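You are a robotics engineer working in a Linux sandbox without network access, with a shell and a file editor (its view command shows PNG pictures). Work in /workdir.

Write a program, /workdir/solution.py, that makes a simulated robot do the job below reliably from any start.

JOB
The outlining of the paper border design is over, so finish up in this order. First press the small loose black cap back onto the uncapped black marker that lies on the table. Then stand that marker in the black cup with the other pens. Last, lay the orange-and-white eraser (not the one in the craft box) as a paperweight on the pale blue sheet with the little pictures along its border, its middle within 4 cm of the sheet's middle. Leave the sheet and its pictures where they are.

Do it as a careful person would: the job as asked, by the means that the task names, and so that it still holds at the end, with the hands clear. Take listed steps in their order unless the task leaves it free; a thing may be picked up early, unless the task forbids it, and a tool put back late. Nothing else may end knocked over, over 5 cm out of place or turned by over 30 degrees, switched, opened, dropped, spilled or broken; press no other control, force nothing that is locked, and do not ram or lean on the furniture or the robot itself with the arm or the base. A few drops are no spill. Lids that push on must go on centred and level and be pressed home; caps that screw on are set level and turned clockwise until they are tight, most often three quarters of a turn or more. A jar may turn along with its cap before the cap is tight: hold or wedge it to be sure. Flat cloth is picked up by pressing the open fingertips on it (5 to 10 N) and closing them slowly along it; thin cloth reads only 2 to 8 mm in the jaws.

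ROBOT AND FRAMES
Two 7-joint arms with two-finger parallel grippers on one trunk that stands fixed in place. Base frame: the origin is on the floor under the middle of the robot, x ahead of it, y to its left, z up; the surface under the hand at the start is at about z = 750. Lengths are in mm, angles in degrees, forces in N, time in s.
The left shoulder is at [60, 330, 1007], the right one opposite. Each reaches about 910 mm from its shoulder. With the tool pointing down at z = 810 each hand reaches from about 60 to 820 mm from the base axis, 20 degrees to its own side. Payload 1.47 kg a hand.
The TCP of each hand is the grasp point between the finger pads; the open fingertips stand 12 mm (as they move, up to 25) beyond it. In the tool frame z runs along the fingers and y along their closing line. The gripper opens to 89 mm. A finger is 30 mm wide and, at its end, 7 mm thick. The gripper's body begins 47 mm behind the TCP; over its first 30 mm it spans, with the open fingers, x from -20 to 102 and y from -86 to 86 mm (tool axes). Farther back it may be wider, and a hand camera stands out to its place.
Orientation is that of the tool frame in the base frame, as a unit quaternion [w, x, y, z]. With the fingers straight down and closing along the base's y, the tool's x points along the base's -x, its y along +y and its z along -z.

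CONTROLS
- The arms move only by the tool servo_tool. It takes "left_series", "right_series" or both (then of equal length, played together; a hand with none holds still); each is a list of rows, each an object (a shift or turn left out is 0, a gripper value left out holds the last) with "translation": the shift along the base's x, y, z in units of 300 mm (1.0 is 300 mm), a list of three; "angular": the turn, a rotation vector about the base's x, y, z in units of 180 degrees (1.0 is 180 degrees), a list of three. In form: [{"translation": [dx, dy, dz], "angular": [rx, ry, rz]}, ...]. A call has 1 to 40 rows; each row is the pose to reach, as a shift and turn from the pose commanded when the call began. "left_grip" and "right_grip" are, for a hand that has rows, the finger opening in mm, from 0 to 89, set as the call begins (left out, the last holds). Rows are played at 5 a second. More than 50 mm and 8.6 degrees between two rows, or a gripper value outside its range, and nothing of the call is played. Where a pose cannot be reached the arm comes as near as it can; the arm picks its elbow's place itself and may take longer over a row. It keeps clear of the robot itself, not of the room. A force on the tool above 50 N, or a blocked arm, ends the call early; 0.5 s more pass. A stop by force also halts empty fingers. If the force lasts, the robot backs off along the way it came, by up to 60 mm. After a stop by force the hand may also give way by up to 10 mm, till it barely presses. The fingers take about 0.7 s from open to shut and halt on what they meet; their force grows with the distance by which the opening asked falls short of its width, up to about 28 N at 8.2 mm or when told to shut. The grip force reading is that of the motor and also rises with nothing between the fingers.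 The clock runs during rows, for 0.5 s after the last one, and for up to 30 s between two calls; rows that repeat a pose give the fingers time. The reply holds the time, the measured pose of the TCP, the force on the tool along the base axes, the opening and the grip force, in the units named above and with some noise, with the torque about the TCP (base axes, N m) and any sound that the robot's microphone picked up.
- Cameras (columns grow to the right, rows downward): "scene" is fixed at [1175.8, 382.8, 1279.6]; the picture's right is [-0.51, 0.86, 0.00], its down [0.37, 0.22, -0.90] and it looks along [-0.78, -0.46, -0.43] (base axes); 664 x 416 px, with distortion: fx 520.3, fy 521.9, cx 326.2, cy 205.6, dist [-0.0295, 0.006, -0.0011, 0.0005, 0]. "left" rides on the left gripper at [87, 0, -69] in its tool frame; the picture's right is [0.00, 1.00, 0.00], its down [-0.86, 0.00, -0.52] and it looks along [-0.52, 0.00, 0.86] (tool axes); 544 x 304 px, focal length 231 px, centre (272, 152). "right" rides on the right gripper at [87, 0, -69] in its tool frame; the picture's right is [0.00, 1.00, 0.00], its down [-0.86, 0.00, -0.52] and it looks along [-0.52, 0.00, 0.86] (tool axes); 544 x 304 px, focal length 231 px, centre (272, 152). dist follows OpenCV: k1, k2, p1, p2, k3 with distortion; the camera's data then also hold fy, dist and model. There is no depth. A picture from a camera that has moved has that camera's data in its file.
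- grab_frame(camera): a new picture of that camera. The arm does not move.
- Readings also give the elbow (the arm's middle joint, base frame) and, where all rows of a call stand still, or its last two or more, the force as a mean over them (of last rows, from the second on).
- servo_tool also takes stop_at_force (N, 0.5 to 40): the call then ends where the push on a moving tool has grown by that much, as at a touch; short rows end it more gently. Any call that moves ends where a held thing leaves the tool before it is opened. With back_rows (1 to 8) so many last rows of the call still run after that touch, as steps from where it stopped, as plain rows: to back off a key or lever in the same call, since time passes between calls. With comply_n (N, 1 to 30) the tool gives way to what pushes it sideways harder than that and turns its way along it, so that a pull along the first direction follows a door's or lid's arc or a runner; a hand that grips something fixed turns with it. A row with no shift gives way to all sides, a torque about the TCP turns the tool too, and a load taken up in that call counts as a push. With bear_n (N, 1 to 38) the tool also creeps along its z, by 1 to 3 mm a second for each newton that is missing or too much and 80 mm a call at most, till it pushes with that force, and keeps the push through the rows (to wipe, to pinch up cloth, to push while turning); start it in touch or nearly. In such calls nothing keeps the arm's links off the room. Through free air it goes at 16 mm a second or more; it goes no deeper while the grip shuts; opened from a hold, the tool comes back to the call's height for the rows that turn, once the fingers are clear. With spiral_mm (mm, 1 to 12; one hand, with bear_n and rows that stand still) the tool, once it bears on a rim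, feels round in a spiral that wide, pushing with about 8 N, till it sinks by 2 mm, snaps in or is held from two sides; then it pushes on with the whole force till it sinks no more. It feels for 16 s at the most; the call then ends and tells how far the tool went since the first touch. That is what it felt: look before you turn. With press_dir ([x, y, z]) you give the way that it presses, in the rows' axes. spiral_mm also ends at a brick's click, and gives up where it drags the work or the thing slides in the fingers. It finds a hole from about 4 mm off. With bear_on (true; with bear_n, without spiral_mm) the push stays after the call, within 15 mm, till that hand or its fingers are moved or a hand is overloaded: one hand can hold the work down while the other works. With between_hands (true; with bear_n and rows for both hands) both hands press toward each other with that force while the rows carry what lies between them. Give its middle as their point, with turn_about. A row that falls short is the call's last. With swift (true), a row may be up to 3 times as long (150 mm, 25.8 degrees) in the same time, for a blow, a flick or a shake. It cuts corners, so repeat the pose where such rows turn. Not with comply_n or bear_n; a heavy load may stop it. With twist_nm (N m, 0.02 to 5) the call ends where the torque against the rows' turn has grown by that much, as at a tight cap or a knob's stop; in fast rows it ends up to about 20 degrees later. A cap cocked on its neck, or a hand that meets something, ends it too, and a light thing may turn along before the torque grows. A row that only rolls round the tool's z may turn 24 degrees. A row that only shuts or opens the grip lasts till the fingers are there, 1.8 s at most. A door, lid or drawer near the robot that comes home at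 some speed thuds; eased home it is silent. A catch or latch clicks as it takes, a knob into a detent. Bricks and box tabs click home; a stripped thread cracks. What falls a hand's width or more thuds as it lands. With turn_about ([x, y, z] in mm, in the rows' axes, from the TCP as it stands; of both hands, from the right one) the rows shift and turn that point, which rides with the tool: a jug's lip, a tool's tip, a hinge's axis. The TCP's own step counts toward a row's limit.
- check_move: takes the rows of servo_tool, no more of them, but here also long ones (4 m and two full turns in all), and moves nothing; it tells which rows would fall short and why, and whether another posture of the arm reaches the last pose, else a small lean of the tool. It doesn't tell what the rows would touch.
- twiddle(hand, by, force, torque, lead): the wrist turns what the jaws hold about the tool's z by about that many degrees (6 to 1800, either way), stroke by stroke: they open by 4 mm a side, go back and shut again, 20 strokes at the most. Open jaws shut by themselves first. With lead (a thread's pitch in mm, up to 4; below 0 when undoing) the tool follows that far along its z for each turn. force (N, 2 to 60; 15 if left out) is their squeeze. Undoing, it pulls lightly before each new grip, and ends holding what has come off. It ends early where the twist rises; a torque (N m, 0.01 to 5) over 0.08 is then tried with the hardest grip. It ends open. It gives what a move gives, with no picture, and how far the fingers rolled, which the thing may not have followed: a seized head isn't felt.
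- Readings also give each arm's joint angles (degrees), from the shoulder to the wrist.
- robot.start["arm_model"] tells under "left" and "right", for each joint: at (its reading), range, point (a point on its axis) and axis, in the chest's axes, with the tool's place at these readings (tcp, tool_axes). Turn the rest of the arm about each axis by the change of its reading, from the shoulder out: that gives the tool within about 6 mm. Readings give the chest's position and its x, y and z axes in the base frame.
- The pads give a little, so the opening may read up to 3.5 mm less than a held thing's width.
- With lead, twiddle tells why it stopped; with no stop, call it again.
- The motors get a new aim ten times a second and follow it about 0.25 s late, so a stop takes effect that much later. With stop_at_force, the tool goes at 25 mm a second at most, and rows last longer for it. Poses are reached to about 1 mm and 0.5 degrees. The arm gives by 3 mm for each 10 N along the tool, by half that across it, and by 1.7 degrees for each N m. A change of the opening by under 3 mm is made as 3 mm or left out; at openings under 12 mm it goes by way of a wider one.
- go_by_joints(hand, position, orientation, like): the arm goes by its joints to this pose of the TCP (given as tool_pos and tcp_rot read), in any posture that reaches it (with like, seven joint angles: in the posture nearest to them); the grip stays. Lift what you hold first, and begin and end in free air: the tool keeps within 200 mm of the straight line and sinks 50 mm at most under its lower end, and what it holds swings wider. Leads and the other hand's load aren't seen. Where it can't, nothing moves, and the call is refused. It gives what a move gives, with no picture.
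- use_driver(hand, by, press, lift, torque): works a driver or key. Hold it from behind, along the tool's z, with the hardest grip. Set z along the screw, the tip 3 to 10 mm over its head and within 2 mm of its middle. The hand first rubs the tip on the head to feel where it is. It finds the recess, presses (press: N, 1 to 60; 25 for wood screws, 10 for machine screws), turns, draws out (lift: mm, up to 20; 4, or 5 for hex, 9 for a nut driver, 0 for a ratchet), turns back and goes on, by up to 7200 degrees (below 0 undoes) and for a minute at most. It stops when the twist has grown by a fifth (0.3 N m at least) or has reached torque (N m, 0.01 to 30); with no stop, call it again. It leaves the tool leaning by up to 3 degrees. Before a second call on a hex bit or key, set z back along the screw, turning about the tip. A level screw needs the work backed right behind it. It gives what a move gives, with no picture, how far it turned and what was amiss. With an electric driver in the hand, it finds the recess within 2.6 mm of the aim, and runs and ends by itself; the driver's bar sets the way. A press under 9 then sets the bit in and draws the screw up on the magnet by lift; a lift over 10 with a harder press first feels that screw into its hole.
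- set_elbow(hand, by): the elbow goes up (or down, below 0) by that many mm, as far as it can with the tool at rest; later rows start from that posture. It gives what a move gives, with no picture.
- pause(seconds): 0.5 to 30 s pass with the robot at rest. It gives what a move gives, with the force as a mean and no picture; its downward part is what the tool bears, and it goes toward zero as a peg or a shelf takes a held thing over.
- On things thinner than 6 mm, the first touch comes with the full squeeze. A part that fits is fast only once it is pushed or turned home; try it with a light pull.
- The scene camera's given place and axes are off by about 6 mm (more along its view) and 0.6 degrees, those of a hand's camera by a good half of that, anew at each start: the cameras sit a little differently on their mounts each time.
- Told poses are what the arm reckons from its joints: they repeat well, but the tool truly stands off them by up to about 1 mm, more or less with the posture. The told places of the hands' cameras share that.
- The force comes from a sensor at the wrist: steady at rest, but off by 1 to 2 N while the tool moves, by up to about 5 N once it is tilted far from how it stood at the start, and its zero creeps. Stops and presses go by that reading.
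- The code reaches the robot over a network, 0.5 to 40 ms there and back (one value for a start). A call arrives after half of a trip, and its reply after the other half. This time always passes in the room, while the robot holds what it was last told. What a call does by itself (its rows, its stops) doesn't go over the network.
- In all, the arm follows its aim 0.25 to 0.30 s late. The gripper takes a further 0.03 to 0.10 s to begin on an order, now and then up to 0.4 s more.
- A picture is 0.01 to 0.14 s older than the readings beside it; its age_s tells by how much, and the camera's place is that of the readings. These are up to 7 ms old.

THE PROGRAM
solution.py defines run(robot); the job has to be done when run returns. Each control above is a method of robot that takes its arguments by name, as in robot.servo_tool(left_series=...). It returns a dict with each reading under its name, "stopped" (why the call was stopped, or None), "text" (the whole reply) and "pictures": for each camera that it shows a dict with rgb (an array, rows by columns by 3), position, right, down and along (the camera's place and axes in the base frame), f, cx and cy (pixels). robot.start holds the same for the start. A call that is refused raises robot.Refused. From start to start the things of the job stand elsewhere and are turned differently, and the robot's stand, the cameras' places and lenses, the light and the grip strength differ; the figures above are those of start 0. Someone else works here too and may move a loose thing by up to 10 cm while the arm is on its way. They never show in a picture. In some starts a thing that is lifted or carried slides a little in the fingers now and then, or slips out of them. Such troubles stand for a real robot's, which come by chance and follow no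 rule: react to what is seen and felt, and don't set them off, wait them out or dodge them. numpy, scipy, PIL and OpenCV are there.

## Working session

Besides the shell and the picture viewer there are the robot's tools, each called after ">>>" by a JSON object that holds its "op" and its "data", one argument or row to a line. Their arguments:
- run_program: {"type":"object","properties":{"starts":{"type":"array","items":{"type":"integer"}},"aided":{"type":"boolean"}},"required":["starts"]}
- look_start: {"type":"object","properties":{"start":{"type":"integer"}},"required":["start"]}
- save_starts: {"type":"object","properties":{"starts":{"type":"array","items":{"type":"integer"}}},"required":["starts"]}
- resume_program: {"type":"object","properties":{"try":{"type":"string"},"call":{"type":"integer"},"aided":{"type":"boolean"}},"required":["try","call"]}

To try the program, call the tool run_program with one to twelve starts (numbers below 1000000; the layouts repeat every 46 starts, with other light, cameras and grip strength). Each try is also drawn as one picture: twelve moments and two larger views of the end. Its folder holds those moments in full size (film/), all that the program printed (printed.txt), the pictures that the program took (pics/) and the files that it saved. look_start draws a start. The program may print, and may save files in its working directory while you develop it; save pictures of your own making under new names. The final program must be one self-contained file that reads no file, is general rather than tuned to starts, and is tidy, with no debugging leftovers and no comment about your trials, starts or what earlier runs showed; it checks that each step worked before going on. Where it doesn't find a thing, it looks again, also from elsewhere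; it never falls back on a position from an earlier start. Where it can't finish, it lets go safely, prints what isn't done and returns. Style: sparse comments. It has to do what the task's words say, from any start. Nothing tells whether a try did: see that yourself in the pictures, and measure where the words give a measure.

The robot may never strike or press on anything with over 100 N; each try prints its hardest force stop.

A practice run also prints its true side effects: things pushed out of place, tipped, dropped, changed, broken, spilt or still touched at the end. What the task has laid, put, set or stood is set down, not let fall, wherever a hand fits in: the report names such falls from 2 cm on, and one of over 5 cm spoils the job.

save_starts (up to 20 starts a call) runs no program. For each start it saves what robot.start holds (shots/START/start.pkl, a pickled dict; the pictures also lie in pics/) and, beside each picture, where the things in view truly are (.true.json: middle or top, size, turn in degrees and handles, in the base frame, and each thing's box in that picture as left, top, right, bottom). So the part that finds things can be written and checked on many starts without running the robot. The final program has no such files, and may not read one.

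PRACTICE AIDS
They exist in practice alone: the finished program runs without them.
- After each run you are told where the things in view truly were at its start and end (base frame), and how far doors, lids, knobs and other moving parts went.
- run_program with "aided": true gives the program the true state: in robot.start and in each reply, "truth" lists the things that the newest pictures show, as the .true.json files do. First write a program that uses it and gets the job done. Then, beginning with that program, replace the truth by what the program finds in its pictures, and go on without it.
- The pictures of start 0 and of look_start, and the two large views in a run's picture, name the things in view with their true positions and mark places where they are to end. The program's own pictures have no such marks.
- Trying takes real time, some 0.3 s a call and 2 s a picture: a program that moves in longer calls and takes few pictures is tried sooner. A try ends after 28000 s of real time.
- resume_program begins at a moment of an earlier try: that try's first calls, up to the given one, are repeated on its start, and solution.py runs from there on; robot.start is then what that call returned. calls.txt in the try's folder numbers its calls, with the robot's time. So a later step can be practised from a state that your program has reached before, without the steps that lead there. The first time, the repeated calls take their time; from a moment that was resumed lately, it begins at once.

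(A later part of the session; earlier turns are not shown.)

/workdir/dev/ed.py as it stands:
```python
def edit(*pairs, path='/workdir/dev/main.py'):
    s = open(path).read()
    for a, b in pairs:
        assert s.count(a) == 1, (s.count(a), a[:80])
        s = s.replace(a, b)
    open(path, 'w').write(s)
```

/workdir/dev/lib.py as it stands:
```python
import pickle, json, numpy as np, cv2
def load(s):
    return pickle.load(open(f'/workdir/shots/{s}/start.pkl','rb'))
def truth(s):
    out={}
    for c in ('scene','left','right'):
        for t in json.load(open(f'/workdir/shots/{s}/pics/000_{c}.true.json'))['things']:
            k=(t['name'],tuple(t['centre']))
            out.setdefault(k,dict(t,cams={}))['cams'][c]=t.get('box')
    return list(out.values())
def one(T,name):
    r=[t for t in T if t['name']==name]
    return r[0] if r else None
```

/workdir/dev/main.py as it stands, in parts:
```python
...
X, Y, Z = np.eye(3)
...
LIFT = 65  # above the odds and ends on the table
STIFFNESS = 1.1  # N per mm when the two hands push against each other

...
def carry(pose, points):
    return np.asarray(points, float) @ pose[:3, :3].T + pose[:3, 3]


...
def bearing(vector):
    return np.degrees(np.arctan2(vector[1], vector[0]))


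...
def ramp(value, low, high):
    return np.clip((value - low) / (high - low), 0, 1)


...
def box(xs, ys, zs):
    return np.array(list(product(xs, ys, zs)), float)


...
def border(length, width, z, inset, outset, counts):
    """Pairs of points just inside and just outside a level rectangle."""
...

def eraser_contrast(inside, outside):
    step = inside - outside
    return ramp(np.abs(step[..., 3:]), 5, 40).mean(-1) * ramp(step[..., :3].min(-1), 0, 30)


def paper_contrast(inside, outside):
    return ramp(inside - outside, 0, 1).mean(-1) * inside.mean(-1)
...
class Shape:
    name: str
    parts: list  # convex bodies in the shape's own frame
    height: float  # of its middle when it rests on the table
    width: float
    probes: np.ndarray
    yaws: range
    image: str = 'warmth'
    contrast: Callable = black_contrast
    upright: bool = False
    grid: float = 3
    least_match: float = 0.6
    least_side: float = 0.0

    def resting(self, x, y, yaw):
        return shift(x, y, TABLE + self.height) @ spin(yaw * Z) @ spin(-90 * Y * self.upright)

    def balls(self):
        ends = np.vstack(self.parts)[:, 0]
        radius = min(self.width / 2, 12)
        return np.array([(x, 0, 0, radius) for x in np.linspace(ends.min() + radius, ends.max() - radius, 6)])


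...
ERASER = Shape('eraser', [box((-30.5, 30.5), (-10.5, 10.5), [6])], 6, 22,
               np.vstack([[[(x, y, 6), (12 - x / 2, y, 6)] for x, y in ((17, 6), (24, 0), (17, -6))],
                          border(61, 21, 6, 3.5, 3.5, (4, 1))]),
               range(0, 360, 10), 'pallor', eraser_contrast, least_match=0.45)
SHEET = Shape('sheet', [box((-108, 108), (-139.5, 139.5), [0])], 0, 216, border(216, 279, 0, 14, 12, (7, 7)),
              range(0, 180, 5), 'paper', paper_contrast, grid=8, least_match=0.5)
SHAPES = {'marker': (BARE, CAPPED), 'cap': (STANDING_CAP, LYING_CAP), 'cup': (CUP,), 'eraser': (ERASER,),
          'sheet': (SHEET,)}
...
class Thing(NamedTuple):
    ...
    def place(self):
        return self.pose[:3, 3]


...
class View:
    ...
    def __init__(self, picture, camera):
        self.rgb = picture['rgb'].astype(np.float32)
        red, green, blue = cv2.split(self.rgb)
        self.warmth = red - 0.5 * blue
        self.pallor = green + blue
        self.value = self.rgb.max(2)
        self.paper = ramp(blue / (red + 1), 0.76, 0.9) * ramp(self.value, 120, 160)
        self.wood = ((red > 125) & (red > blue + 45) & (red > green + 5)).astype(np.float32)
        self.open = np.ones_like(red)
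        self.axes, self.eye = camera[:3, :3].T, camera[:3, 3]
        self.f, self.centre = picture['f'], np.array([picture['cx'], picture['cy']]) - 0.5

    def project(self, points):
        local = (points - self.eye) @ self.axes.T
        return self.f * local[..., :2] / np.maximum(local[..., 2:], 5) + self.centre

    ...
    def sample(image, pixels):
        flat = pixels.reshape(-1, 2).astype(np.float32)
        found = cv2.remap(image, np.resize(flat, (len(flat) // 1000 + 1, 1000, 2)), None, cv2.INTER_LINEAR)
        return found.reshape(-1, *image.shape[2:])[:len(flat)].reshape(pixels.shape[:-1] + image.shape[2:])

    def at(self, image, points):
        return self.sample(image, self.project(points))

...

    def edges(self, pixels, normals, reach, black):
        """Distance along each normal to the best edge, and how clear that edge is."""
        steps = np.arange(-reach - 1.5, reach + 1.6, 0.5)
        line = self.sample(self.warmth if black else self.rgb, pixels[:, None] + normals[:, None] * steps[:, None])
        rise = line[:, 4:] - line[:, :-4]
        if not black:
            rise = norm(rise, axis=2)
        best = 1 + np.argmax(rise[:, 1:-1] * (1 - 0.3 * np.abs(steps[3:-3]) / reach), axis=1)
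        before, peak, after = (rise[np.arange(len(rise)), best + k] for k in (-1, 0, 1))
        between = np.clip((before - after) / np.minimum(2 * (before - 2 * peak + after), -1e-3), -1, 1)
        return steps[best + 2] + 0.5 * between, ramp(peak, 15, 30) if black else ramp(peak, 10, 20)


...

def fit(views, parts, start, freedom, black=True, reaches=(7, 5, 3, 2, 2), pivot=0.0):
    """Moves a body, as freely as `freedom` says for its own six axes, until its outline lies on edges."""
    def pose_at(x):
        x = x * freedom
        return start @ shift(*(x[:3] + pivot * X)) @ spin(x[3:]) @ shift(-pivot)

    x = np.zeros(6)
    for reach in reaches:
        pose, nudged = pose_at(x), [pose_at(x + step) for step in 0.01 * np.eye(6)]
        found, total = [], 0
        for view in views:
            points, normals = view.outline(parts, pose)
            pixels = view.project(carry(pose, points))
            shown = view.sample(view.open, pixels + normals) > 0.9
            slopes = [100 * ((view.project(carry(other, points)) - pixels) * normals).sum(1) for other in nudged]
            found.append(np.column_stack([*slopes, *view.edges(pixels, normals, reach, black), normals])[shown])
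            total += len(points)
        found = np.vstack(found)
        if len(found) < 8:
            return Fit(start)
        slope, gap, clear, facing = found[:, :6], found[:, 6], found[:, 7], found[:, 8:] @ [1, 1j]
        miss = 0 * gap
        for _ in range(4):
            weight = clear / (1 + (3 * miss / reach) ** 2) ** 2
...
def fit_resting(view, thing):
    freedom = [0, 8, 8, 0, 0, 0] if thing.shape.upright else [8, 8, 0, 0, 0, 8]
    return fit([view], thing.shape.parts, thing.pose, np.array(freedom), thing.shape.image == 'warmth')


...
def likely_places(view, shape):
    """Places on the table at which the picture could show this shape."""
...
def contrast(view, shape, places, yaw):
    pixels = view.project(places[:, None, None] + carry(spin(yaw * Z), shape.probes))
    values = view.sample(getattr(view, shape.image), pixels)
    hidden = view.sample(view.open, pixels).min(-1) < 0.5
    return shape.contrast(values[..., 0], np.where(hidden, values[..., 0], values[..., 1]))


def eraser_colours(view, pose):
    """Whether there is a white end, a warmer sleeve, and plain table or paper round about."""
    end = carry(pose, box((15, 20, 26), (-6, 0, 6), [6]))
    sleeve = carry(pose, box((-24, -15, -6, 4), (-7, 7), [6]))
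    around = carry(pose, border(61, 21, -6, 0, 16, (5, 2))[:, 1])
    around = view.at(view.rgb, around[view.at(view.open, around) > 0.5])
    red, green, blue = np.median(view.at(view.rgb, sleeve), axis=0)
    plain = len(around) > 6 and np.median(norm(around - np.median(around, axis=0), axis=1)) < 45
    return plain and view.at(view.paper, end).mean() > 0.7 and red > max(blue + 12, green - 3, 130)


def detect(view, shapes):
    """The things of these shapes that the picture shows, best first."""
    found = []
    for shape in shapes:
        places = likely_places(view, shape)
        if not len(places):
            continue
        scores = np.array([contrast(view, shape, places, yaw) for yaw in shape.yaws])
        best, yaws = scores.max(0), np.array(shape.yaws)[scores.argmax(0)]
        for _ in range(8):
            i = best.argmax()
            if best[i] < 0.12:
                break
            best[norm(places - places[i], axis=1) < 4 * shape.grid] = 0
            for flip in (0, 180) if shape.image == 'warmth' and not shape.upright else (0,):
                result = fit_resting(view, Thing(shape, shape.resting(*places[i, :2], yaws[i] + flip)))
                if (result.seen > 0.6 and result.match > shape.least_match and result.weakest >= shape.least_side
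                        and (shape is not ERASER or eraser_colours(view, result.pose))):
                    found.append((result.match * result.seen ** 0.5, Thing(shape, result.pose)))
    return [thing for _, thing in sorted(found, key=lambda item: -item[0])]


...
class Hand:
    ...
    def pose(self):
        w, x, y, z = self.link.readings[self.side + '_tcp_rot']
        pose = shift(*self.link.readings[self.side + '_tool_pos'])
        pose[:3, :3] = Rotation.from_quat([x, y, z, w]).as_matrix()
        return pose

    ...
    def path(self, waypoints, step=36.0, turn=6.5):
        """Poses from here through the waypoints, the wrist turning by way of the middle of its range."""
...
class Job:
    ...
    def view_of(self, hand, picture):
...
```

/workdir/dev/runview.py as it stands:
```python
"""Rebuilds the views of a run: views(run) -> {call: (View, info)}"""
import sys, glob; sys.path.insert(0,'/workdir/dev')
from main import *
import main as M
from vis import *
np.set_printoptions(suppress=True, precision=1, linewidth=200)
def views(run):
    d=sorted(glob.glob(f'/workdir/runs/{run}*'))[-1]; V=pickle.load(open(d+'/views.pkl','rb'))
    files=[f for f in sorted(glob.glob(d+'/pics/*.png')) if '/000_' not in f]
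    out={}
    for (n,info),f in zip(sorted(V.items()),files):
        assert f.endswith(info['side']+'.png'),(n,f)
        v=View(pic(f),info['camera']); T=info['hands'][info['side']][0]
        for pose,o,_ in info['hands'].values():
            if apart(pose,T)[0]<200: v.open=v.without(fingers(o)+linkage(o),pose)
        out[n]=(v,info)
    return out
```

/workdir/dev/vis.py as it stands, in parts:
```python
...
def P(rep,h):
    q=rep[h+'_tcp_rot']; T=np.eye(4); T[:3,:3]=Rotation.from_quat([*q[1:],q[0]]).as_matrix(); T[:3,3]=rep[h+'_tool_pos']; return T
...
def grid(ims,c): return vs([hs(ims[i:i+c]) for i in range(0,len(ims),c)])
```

View /workdir/pics/g.png

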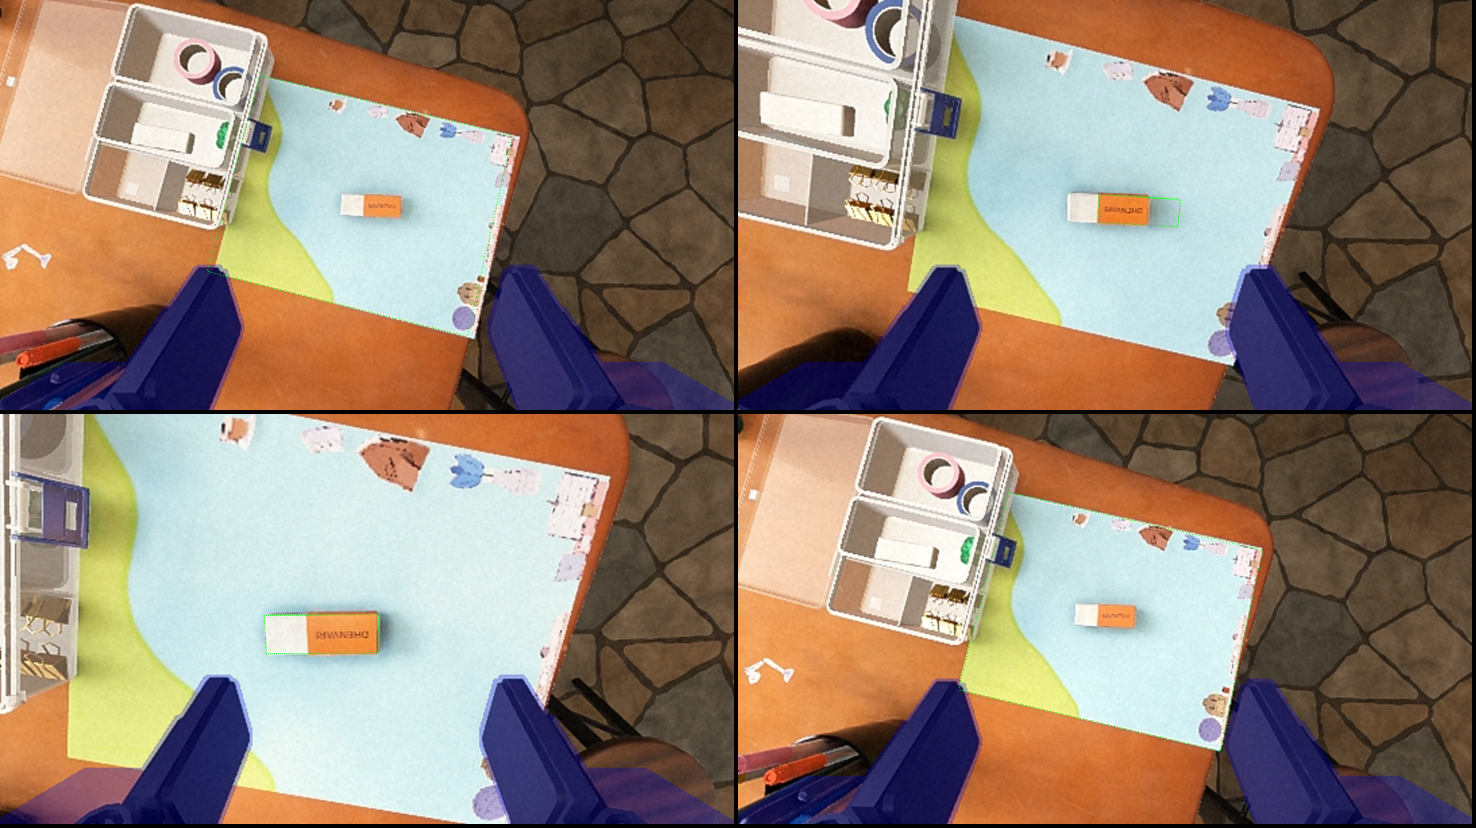

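```bash
cd /workdir && python - <<'EOF'
import sys; sys.path.insert(0,'dev')
from runview import *
V=views('018_start3')
for n in (131,134,137,155,108,111):
    v=V[n][0]; shape=ERASER
    places=likely_places(v,shape); scores=np.array([contrast(v,shape,places,y) for y in shape.yaws]); best,yaws=scores.max(0),np.array(shape.yaws)[scores.argmax(0)]
    for _ in range(5):
        i=best.argmax(); b=best[i]
        if b<.12: break
        best[norm(places-places[i],axis=1)<12]=0
        r=fit_resting(v,Thing(shape,shape.resting(*places[i,:2],yaws[i])))
        end=np.median(v.at(v.rgb,carry(r.pose,box((15,20,26),(-6,0,6),[6]))),axis=0); sl=np.median(v.at(v.rgb,carry(r.pose,box((-24,-15,-6,4),(-7,7),[6]))),axis=0)
        around=v.at(v.rgb,carry(r.pose,border(61,21,-6,0,16,(5,2))[:,1]))
        print(n,places[i,:2],yaws[i],f'{b:.2f}',r.pose[:2,3],round(bearing(r.pose[:3,0])),f'{r.seen:.2f} {r.match:.2f} {r.weakest:.2f}',eraser_colours(v,r.pose),end,sl,np.median(around,axis=0))
EOF
cat dev/t1.py dev/t2.py
```

```text
131 [765.  48.] 160 1.00 [765.7  49.2] 170 1.00 0.43 0.38 False [233.9 224.4 214.2] [151.9 143.5 127.6] [174.9 178.3 132.5]
131 [789.  36.] 10 1.00 [789.7  33.2] 3 1.00 0.70 0.32 False [126.1 117.3  98.6] [212.2 206.2 189. ] [165.6 160.1 105.8]
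131 [738.  48.] 50 1.00 [741.9  50.3] 55 1.00 0.40 0.33 False [225.6 211.  197.4] [246.2 235.6 181. ] [176.2 167.6 122.7]
131 [771.  36.] 180 0.99 [771.4  32.1] -176 1.00 0.85 0.64 False [180.2 168.5 150.1] [213.8 207.7 191.3] [168.3 157.3  99.9]
131 [837.  39.] 170 0.98 [836.9  40.3] 168 1.00 0.42 0.24 False [176.9 168.7 159.3] [153.8 144.  132.6] [165.3 174.  165.8]
134 [771.  36.] 180 1.00 [771.6  37.8] 176 1.00 0.36 0.26 False [203.3 190.1 177.8] [153.3 140.  124.6] [208.1 200.  123. ]
134 [ 792. -129.] 280 0.99 [ 793.8 -131.8] -77 1.00 0.37 0.10 True [172.8 200.4 203.5] [244.  149.2  69. ] [213.9 236.5 236.3]
134 [819.  18.] 270 0.99 [821.   23.4] -91 1.00 0.45 0.25 False [168.  167.7  74. ] [100.7  88.7 115.9] [201.9 205.9 174.4]
134 [822.  30.] 70 0.92 [823.6  35.5] 74 0.86 0.31 0.07 False [206.  197.9 181.9] [124.1 110.  114.2] [182.4 181.6 126.1]
134 [ 789. -114.] 110 0.90 [ 787.5 -110.4] 104 1.00 0.73 0.53 True [243.6 240.8 232.2] [243.4 150.7  72.3] [208.5 235.8 236.8]
137 [744.  48.] 70 1.00 [744.7  48.9] 69 1.00 0.42 0.34 False [229.5 214.2 204.7] [199.8 186.2 171.3] [165.1 139.  107.4]
137 [774.  33.] 170 1.00 [771.9  35.4] 173 1.00 0.40 0.33 False [205.1 195.  176. ] [149.1 133.7 117.9] [203.4 207.6 110.1]
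137 [777.  51.] 30 1.00 [776.9  52. ] 30 1.00 0.28 0.10 False [176.3 161.3 149. ] [158.8 137.8 112.8] [182.9 172.4 114.6]
137 [789.  39.] 40 1.00 [789.   39.9] 30 1.00 0.39 0.30 False [157.3 148.8 162.3] [147.2 133.3 117.8] [186.2 178.6 108.7]
137 [807.  54.] 130 1.00 [809.6  53. ] 130 1.00 0.28 0.13 False [179.7 165.  151.8] [144.4 135.8 135.9] [177.  173.1 137.7]
155 [732.  51.] 350 1.00 [736.   49.1] 0 1.00 0.56 0.32 False [219.3 203.8 182.9] [167.8 144.3 127.5] [183.7 160.3 107.2]
155 [765.  51.] 170 1.00 [765.2  48.4] 170 1.00 0.41 0.35 False [230.7 220.9 205.7] [172.4 165.6 152.3] [170.1 171.8 119.4]
155 [816.  48.] 20 1.00 [818.4  50.5] 17 1.00 0.44 0.33 False [205.  195.8 187.2] [184.9 175.9 163.7] [175.2 164.6 149.6]
155 [843.  51.] 350 1.00 [843.3  52.8] 0 1.00 0.41 0.27 False [193.  186.4 176.7] [228.3 224.3 213.2] [139.8 138.7 124.2]
155 [ 792. -102.] 110 0.98 [789.7 -98.9] 106 1.00 0.73 0.60 True [232.4 225.3 216.1] [235.1 128.2  47.5] [185.8 216.3 219.7]
108 [315. -57.] 230 1.00 [320.6 -53.3] -136 1.00 0.63 0.04 True [236.5 233.3 229.1] [234.8 168.4  84.8] [215.9 131.8  66.7]
108 [333. -54.] 70 0.84 [329.5 -58.3] 70 1.00 0.29 0.23 False [235.2 168.9  87.9] [176.2  88.7  38.8] [216.3 130.9  67.1]
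108 [336. -66.] 50 0.83 [339.9 -65.2] 43 1.00 0.43 0.13 False [204.1 117.   54.8] [161.   80.6  35. ] [223.  136.1  69.2]
108 [324. -66.] 200 0.80 [322.4 -64.1] -163 1.00 0.23 0.15 True [236.5 232.8 227.2] [177.7  89.7  37.7] [217.  130.9  66.8]
108 [327. -78.] 20 0.73 [332.9 -71.7] 43 1.00 0.44 0.08 False [176.4  92.5  41. ] [178.5  93.9  43. ] [224.2 143.5  74. ]
111 [315. -54.] 220 1.00 [317.9 -53.8] -136 1.00 0.48 0.12 True [247.6 245.2 240.2] [246.5 176.8  92.2] [228.8 142.9  74.2]
111 [321. -66.] 200 0.84 [321.  -63.5] -162 1.00 0.23 0.17 True [247.2 244.3 238.6] [184.7  97.8  41.7] [226.9 138.5  72.3]
111 [336. -66.] 40 0.82 [337.5 -66.3] 43 1.00 0.42 0.11 False [213.2 123.4  61.3] [166.5  87.7  38.6] [234.7 149.6  79.8]
111 [288. -72.] 20 0.76 [286.4 -76.2] 28 1.00 0.13 0.00 True [248.7 245.4 241.9] [234.7 148.9  81. ] [228.1 136.9  69.5]
111 [327. -54.] 210 0.75 [321.  -57.4] -150 1.00 0.29 0.24 True [246.7 244.1 239.7] [209.7 126.   60.8] [227.3 140.2  70.8]
import sys; sys.path.insert(0,'dev')
from main import *
np.set_printoptions(suppress=True,precision=1,linewidth=200)
g=shift(12,0,0)@tool(0)@shift(*-pad_middle(0,4.7,11)); lp=inv(g); print(lp, squared(lp), sep='\n')
print(shift(0,0,finger_end(11)-5)@tool(180*(lp[0,0]<0))@shift(-12))
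class H(Hand):
    def __init__(s,side): s.side=side; s.shoulder=SHOULDERS[side]
print(H('left').bend(shift(398,230,784)@tool(0)), H('right').bend(shift(400,50,786)@tool(48,20)))
for a in (45,-45): print((squared(lp)@spin(a*Y))[:3,0])
import sys,pickle; sys.path.insert(0,'dev')
from kin import *
np.set_printoptions(suppress=True,precision=0,linewidth=200)
model,log=pickle.load(open('runs/016_start1/log.pkl','rb'))
arms={s:Arm(model[s],np.array([0,0,1007.])) for s in model}
def sim(arm,q,poses,mode):
    q=q.copy()
    if mode=='end': return arm.ik(poses[-1][:3,3],poses[-1][:3,:3],q,0)[0]
    for p in poses: q,_=arm.ik(p[:3,3],p[:3,:3],q,0)
    return q
for s,q0,p0,poses,q1 in log:
    print(s,q0,q1,sim(arms[s],q0,poses,''))
```

```bash
cd /workdir && cat > dev/starts.py <<'EOF'
"""Views of the saved starts, with the truth."""
import sys; sys.path.insert(0,'/workdir/dev')
from main import *
from lib import load, truth, one
np.set_printoptions(suppress=True, precision=1, linewidth=200)
class _R:
    def __init__(s,n): s.start=load(n)
def start_views(n):
    job=Job(_R(n)); return job,[job.view_of(h,job.link.readings['pictures'][h.side]) for h in job.link.hands],truth(n)
def yaw_of(t): return [v for k,v in t.items() if 'turn' in k or 'yaw' in k][0]
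EOF
python - <<'EOF'
import sys; sys.path.insert(0,'dev')
from starts import *
rows=[]
for n in range(60):
    job,vs_,T=start_views(n); e=one(T,'eraser')
    if not e: continue
    for v,h in zip(vs_,'LR'):
        t=Thing(ERASER,ERASER.resting(*e['centre'][:2],yaw_of(e))); r=fit_resting(v,t)
        if r.seen<.9: continue
        end=np.median(v.at(v.rgb,carry(r.pose,box((15,20,26),(-6,0,6),[6]))),axis=0); sl=np.median(v.at(v.rgb,carry(r.pose,box((-24,-15,-6,4),(-7,7),[6]))),axis=0)
        around=np.median(v.at(v.rgb,carry(r.pose,border(61,21,-6,0,16,(5,2))[:,1])),axis=0)
        rows.append([n,r.match*100,r.weakest*100,*end,*sl,*around,sl[0]-sl[2],sl[0]-sl[1],end[0]-end[2]])
rows=np.array(rows).round().astype(int); print(len(rows))
print(rows[np.argsort(rows[:,12])][:14]); print(rows[np.argsort(rows[:,14])][[0,1,2,-3,-2,-1]]); print(np.sort(rows[:,1])[:10], np.sort(rows[:,3])[:5])
EOF
```

```text
100
[[  9  71  45 244 244 243 228 232 217 233 177 108  11  -4   1]
 [ 16  89  71 255 255 254 255 255 225 255 238 149  30   0   1]
 [ 47  80  71 255 255 253 255 254 221 255 228 141  34   1   2]
 [  0  88  70 247 248 248 248 241 213 247 195 117  35   7  -2]
 [ 15  86  80 235 240 243 237 227 201 235 179 113  36   9  -8]
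 [  7  77  72 234 236 238 237 227 196 237 179 105  41  10  -3]
 [ 55  68  26 251 246 240 246 221 203 244 171  92  43  25  10]
 [  5  84  66 228 231 229 230 220 184 227 179 110  46  11  -1]
 [  5  78  62 255 255 254 255 245 206 255 208 133  49  10   1]
 [ 40  72  57 235 245 247 236 226 183 234 165  92  53  10 -11]
 [ 25  87  73 247 247 245 252 237 194 248 209 135  58  15   1]
 [ 12  84  81 230 241 246 230 214 169 229 166  91  61  16 -16]
 [ 21  83  73 255 247 241 255 236 193 254 175  94  62  19  14]
 [  2  77  72 237 230 225 242 217 176 237 176 104  66  25  11]]
[[ 12  84  81 230 241 246 230 214 169 229 166  91  61  16 -16]
 [ 35  75  54 239 253 254 242 214 145 232 155  81  97  28 -15]
 [ 37  77  60 231 238 242 232 182 103 221 149  78 130  50 -11]
 [ 19  82  26 254 247 238 255 193 112 246 147  72 143  62  16]
 [ 38  75  15 255 246 238 254 193 109 248 160  80 145  62  17]
 [ 52  88  83 236 227 212 234 139  73 195 111  51 161  95  24]]
[46 47 48 52 53 62 62 63 65 65] [218 225 228 228 229]
```

```bash
cd /workdir && python - <<'EOF'
import sys; sys.path.insert(0,'dev')
from ed import edit
edit(
("""def eraser_contrast(inside, outside):
    step = inside - outside
    return ramp(np.abs(step[..., 3:]), 5, 40).mean(-1) * ramp(step[..., :3].min(-1), 0, 30)
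""","""def eraser_contrast(inside, outside):
    \"\"\"The first three pairs span the white end and the sleeve, which differ in blue but not in red.\"\"\"
    red, _, blue = np.moveaxis(inside[:, :3] - outside[:, :3], -1, 0)
    rim = ramp(norm(inside[:, 3:] - outside[:, 3:], axis=-1), 5, 40).mean(-1)
    return rim * ramp(blue.min(-1), 0, 25) * ramp(np.abs(red.mean(-1)), 45, 20)
"""),
("""    image: str = 'warmth'
    contrast: Callable = black_contrast
""","""    image: str = 'warmth'  # in which it is searched for
    contrast: Callable = black_contrast
    edges: str = 'warmth'  # the image in which its outline is fitted
"""),
("range(0, 360, 10), 'pallor', eraser_contrast, least_match=0.45)","range(0, 360, 10), 'rgb', eraser_contrast, 'rgb', least_match=0.45)"),
("'paper', paper_contrast, grid=8,","'paper', paper_contrast, 'gloom', grid=8,"),
("        self.pallor = green + blue\n","        self.gloom = 255 - 0.5 * (green + blue)\n"),
("def edges(self, pixels, normals, reach, black):","def edges(self, pixels, normals, reach, image):"),
("self.sample(self.warmth if black else self.rgb, pixels","self.sample(getattr(self, image), pixels"),
("""        if not black:
            rise = norm(rise, axis=2)
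""","""        if image == 'rgb':
            rise = 1.5 * norm(rise, axis=2)
"""),
("ramp(peak, 15, 30) if black else ramp(peak, 10, 20)","ramp(peak, 15, 30)"),
("def fit(views, parts, start, freedom, black=True,","def fit(views, parts, start, freedom, image='warmth',"),
("view.edges(pixels, normals, reach, black)","view.edges(pixels, normals, reach, image)"),
("""    freedom = [0, 8, 8, 0, 0, 0] if thing.shape.upright else [8, 8, 0, 0, 0, 8]
    return fit([view], thing.shape.parts, thing.pose, np.array(freedom), thing.shape.image == 'warmth')
""","""    shape = thing.shape
    freedom = np.array([0, 8, 8, 0, 0, 0] if shape.upright else [8, 8, 0, 0, 0, 8])
    return fit([view], shape.parts, thing.pose, freedom, shape.edges, (16, 10, 5, 3, 2) if shape is SHEET else REACHES)
"""),
("reaches=(7, 5, 3, 2, 2), pivot","reaches=REACHES, pivot"),
("STIFFNESS = 1.1","REACHES = 7, 5, 3, 2, 2  # pixels within which edges are sought, round by round\nSTIFFNESS = 1.1"),
("""    hidden = view.sample(view.open, pixels).min(-1) < 0.5
    return shape.contrast(values[..., 0], np.where(hidden, values[..., 0], values[..., 1]))
""","""    inside, outside = values[:, :, 0], values[:, :, 1]
    hidden = view.sample(view.open, pixels).min(-1) < 0.5
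    outside[hidden] = inside[hidden]
    return shape.contrast(inside, outside)
"""),
("""    plain = len(around) > 6 and np.median(norm(around - np.median(around, axis=0), axis=1)) < 45
    return plain and view.at(view.paper, end).mean() > 0.7 and red > max(blue + 12, green - 3, 130)
""","""    plain = len(around) > 6 and np.median(norm(around - np.median(around, axis=0), axis=1)) < 45
    white = view.at(view.paper, end).mean() > 0.7 and abs(np.median(view.at(view.rgb, end)[:, 0]) - red) < 28
    return plain and white and red > max(blue + 12, green - 3, 130)
"""),
("""        for _ in range(8):
            i = best.argmax()""","""        for _ in range(14 if shape is ERASER else 8):
            i = best.argmax()"""),
)
EOF
cat > dev/t6.py <<'EOF'
import sys,time; sys.path.insert(0,'dev')
from starts import *
def f(n):
    job,vs_,T=start_views(n); out=[]
    for name,key,sh in (('eraser','eraser',ERASER),('sheet','border sheet',SHEET)):
        e=one(T,key)
        for v,h in zip(vs_,'LR'):
            t=time.process_time(); found=detect(v,[sh]); t=time.process_time()-t
            vis=e is not None and fit_resting(v,Thing(sh,sh.resting(*e['centre'][:2],yaw_of(e) if sh is ERASER else 4))).seen>.9
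            err=[round(norm(x.place[:2]-e['centre'][:2])) if e else 999 for x in found]
            out.append((name,n,h,vis,err,t))
    return out
if __name__=='__main__':
    from multiprocessing import Pool
    R=sum(Pool(2).map(f,range(60)),[])
    for name in ('eraser','sheet'):
        r=[x for x in R if x[0]==name]
        print(name,'visible',sum(x[3] for x in r),'t',max(x[5] for x in r),'errs',np.percentile([x[4][0] for x in r if x[4] and x[4][0]<25],[50,90,100]))
        print(' missed',[x[1:3] for x in r if x[3] and not x[4]])
        print(' wrong first',[(x[1],x[2],int(x[3]),x[4]) for x in r if x[4] and x[4][0]>=25])
        print(' false later',[(x[1],x[2],x[4]) for x in r if x[4] and x[4][0]<25 and max(x[4])>25][:12])
EOF
python dev/t6.py; python - <<'EOF'
import sys; sys.path.insert(0,'/workdir/dev')
from runview import *
for run in ('018_start3','018_start5','015_start2','015_start1'):
    tr=open(glob.glob(f'/workdir/runs/{run}')[0]+'/trace.txt').read().splitlines(); V=views(run)
    for l in tr:
        w=l.split()
        if len(w)>3 and w[1]=='spot' and w[2]!='view' and w[3] in('sheet','eraser'):
            n=int(w[2][4:]); print(run,n,w[3],[(t.place[:2],round(bearing(t.pose[:3,0]))) for t in detect(V[n][0],SHAPES[w[3]])][:3])
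EOF
```

```text
eraser visible 100 t 2.9808017159999984 errs [ 3.   5.1 11. ]
 missed []
 wrong first [(4, 'R', 0, [622]), (9, 'R', 1, [485, 485, 522]), (18, 'R', 0, [716]), (34, 'R', 0, [613, 621]), (45, 'L', 1, [718, 1]), (50, 'L', 0, [569, 695]), (50, 'R', 0, [689, 749]), (56, 'R', 0, [594])]
 false later [(0, 'R', [3, 537]), (2, 'R', [2, 331, 509]), (3, 'R', [3, 598, 449]), (5, 'R', [3, 551]), (11, 'L', [2, 494, 590, 577]), (11, 'R', [2, 479]), (14, 'R', [3, 388]), (15, 'L', [4, 522]), (16, 'R', [4, 353, 132]), (17, 'L', [1, 371]), (17, 'R', [1, 1, 660]), (20, 'L', [6, 414])]
sheet visible 54 t 2.5432421750000174 errs [ 4.  7. 17.]
 missed [(53, 'R')]
 wrong first [(5, 'R', 1, [50, 6, 6, 6, 6]), (6, 'L', 0, [176]), (20, 'L', 0, [35, 10]), (26, 'L', 0, [174, 174]), (32, 'L', 0, [33]), (41, 'L', 0, [174]), (46, 'L', 0, [171, 4, 4, 130]), (53, 'L', 0, [174])]
 false later [(0, 'L', [3, 171]), (7, 'R', [5, 5, 5, 68]), (9, 'R', [5, 5, 5, 5, 39, 48]), (10, 'R', [4, 4, 4, 47, 73]), (12, 'R', [7, 48, 7]), (13, 'L', [4, 4, 4, 41]), (13, 'R', [2, 2, 45]), (16, 'R', [7, 7, 7, 8, 51]), (18, 'R', [5, 5, 51]), (19, 'R', [5, 6, 6, 24, 59, 43]), (21, 'L', [2, 2, 34, 71]), (21, 'R', [1, 1, 1, 51])]
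018_start3 104 sheet [(array([ 787.7, -108.1]), 3), (array([ 789.7, -139.2]), 4)]
018_start3 108 eraser [(array([320.6, -53.2]), -136)]
018_start3 111 eraser [(array([317.9, -53.8]), -136)]
018_start3 128 sheet [(array([ 787.8, -108.6]), 3), (array([ 789.4, -139.9]), 3)]
018_start3 131 eraser [(array([ 787.1, -110.6]), 105), (array([ 787.2, -110.6]), 105)]
018_start3 134 eraser [(array([ 787.5, -110.4]), 104)]
018_start3 137 eraser [(array([ 787.6, -110.1]), 105), (array([ 882.1, -125. ]), -86)]
018_start3 152 sheet [(array([ 789.2, -107.4]), 4), (array([ 789.2, -107.4]), 4)]
018_start3 155 eraser [(array([790. , -98.8]), 107), (array([ 885.2, -123.1]), 95)]
018_start5 263 sheet [(array([ 786.3, -106.1]), 3), (array([ 788. , -138.3]), 3), (array([ 757.4, -139.7]), 94)]
018_start5 266 eraser [(array([339.3,  61.7]), 59)]
018_start5 269 eraser [(array([338.5,  61.3]), 59)]
018_start5 284 sheet [(array([ 785. , -106.1]), 4), (array([ 785. , -106.1]), 4), (array([ 787.2, -138.9]), 4)]
018_start5 287 eraser [(array([785.4, -93.2]), 106), (array([ 882.9, -123.1]), -86)]
015_start2 147 sheet [(array([ 786.8, -106.8]), 4), (array([ 786.8, -106.7]), 4)]
015_start2 150 eraser [(array([497.7, -71.6]), -90), (array([497.7, -71.5]), -90)]
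015_start2 153 eraser [(array([496.6, -71.6]), -90)]
015_start2 169 sheet [(array([ 786.3, -106.1]), 3), (array([ 786.3, -106.1]), 3), (array([ 788.3, -138.3]), 4)]
015_start2 172 eraser []
015_start2 175 eraser [(array([785.1, -99. ]), -162)]
015_start1 122 sheet [(array([788.1, -55.9]), 4)]
015_start1 125 eraser [(array([509.8,  53. ]), 57), (array([510.1,  53.5]), 57)]
015_start1 130 eraser [(array([509. ,  51.7]), 57)]
```

```bash
cd /workdir && cat > dev/t7.py <<'EOF'
import sys,time,re; sys.path.insert(0,'dev')
from starts import *
from runview import views, draw, grid, glob
def feats(v,t):
    r=fit_resting(v,t); P=t.pose
    end=v.at(v.rgb,carry(P,box((13,17,21,26),(-7,-3,3,7),[6]))); sl=v.at(v.rgb,carry(P,box((-26,-20,-14,-8,-2,4),(-7,7),[6])))
    ar=carry(P,border(61,21,-6,0,16,(5,2))[:,1]); ar=v.at(v.rgb,ar[v.at(v.open,ar)>.5]); m=lambda a:np.median(a,axis=0); sp=lambda a:np.percentile(norm(a-m(a),axis=1),80)
    return [norm(P[:3,3]-v.eye),r.match*100,r.weakest*100,*m(end),*m(sl),*m(ar),sp(end),sp(sl),sp(ar)]
def crop(v,t):
    u,w=v.project(t.place).astype(int); s=int(60*v.f/norm(t.place-v.eye))+2
    im=np.pad(v.rgb[:,:,::-1],((99,99),(99,99),(0,0)))[w+99-s:w+99+s,u+99-s:u+99+s]
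    return cv2.resize(im.astype(np.uint8),(110,110),interpolation=cv2.INTER_CUBIC)
def f(n):
    out=[]
    if isinstance(n,int):
        job,vs_,T=start_views(n); e=one(T,'eraser'); good=lambda t: e is not None and norm(t.place[:2]-e['centre'][:2])<15
    else:
        vs_=[v for v,_ in views(n).values()]; good=lambda t: None
    for v in vs_:
        seen=[]
        for t in detect(v,[ERASER]):
            if any(norm(t.place-s)<8 for s in seen): continue
            seen.append(t.place); out.append((n,good(t),t.place,feats(v,t),crop(v,t)))
    return out
if __name__=='__main__':
    from multiprocessing import Pool
    import pickle
    R=sum(Pool(2).map(f,list(range(60))+['018_start3','018_start5','015_start2','015_start1'],1),[]); pickle.dump(R,open('dev/t7.pkl','wb'))
    bad=[r for r in R if r[1] is False]; unk=[r for r in R if r[1] is None]; print(len(R),len(bad),len(unk))
    cv2.imwrite('pics/g.png',grid([r[4] for r in bad[:48]+unk[:72]],12))
EOF
python dev/t7.py
```

```text
244 0 87
```

View /workdir/pics/g.png

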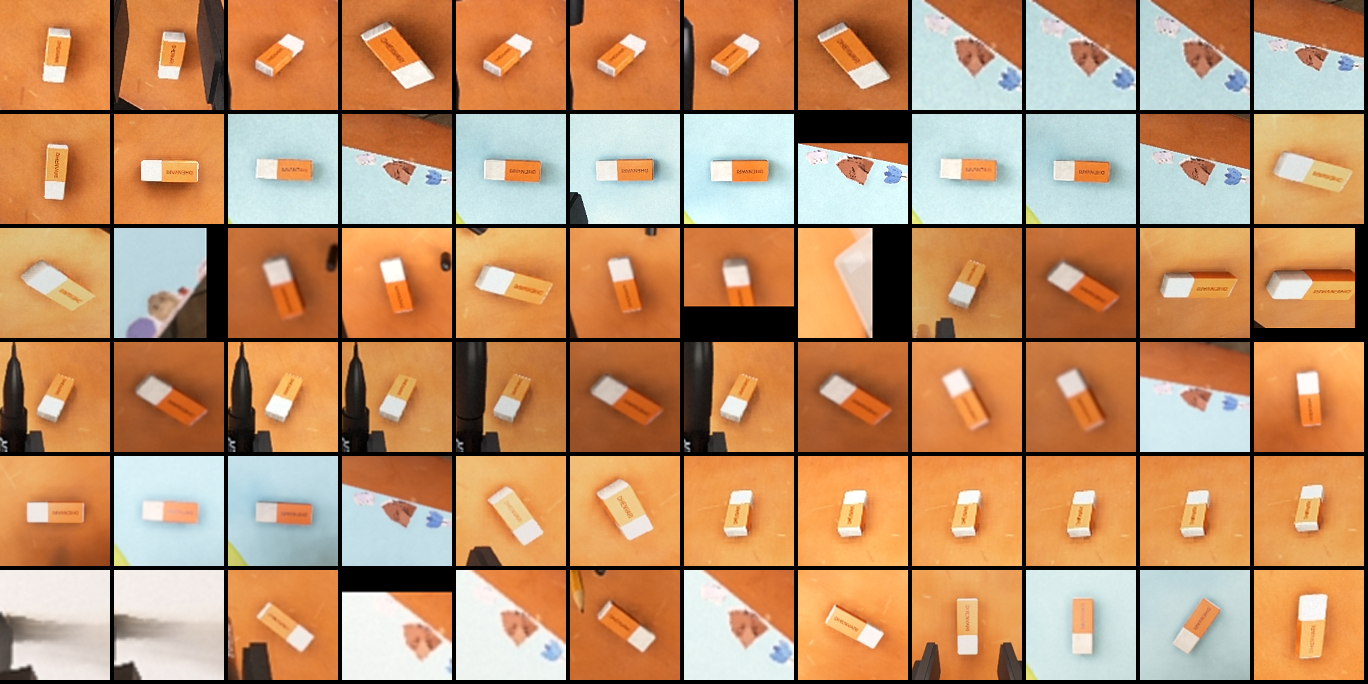

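```bash
cd /workdir && python - <<'EOF'
import pickle,numpy as np,cv2,sys
sys.path.insert(0,'dev')
from vis import grid
np.set_printoptions(suppress=True,linewidth=200)
R=pickle.load(open('dev/t7.pkl','rb'))
unk=[r for r in R if r[1] is None]
badi={8,9,10,11,15,19,22,25,31,46,51,60,61,63,64,66}
good=[r for r in R if r[1] is not None and r[1]]+[r for i,r in enumerate(unk[:72]) if i not in badi]
bad=[r for r in R if r[1] is not None and not r[1]]+[r for i,r in enumerate(unk[:72]) if i in badi]
def F(r):
    f=np.array(r[3]); d,m,w=f[:3]; e,s,a=f[3:6],f[6:9],f[9:12]
    return [d,m,w,e[0],s[0]-a[0],s[0]-s[2],e[2]-s[2],e[0]-e[2],np.linalg.norm(e-a),f[12],f[13],f[14]]
print('dist match weak endR sR-aR sR-sB eB-sB eR-eB |e-a| spEnd spSl spAr')
G=np.array([F(r) for r in good]); B=np.array([F(r) for r in bad])
print(len(G),len(B)); print(np.percentile(G,[0,2,10,50,90,98,100],axis=0).round().astype(int)); print(np.percentile(B,[0,2,10,50,90,98,100],axis=0).round().astype(int))
ok=lambda X:(X[:,10]<40)&(X[:,9]<40)&(X[:,4]>-25)
print(ok(G).sum(),ok(B).sum()); print(B[ok(B)].round().astype(int)); print(G[~ok(G)].round().astype(int))
cv2.imwrite('pics/g.png',grid([r[4] for r,o in zip(bad,ok(B)) if o]+[r[4] for r,o in zip(good,ok(G)) if not o],12))
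EOF
```

```text
dist match weak endR sR-aR sR-sB eB-sB eR-eB |e-a| spEnd spSl spAr
158 71
[[174  45   0 206 -10  31  28 -15  35   1   2   8]
 [180  48   0 215  -1  37  37 -10  45   1   3  10]
 [266  59  12 229   0  68  66  -2 130   2   5  13]
 [460  76  55 248   8 127 122   3 181   4   7  23]
 [574  87  78 255  40 181 169  17 213   8  16  56]
 [629  89  84 255  51 202 192  26 228  50  53  84]
 [678  92  89 255  55 219 213  29 257 106 116 197]]
[[183  38   0 159 -53  11 -16 -81   1   4  12  16]
 [247  42   0 173 -45  17   1 -34   2   6  16  18]
 [380  44   1 192 -29  24  25 -28   5  10  30  21]
 [693  50  28 235  -1  75  60  14  63  27  67  61]
 [809  57  42 255   4 111 108  30 117  75 141 211]
 [883  68  47 255  72 132 142  33 246 121 168 216]
 [895  75  50 255 151 151 144  37 332 134 352 218]]
146 10
[[693  44  28 216  -3  85  50  25  21  36  21  30]
 [640  56  45 231  -6  70  41  30  27  26  30  64]
 [682  57  40 236 -20  28  32  18  13  23  16  44]
 [776  44  38 230   2  74  64  10  91  15  33  18]
 [634  48  30 217  -3  68  37  25  18  22  30  61]
 [851  46  38 239   1  81  72  11 107  10  31  23]
 [801  49  37 216   0  69  60  11  87  20  33  21]
 [888  46  36 244   1  57  56  -1  84   7  35  19]
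 [876  50  42 248  -1  91  81  13 112  13  37  24]
 [643  72   1 223 -19  55  40  30  16  13  12  74]]
[[593  45  27 219 -10 100 109  10 169   5  84  63]
 [623  77  67 236  51 163 158   8 228  55  26  82]
 [458  75  40 248   7 117 123  -6 204   2 116  36]
 [519  77   3 249  23 127 119   9 212  60  16  63]
 [572  66  14 251   2  41  34  14 166  10  42 197]
 [340  54  24 255  22 180 179  15 213   4  46  55]
 [340  56  29 255  22 182 182  14 212   5  43  59]
 [339  55  25 254  18 176 179  16 211   4  42  53]
 [339  52  23 249  20 177 177  16 207   6  54  52]
 [361  80   0 246  36 210 187  25 205   9  62   8]
 [300  62   0 235  -1  79  67  11 136  64   5  22]
 [356  57  10 236   3 123 111  12 160 106  15  22]]
```

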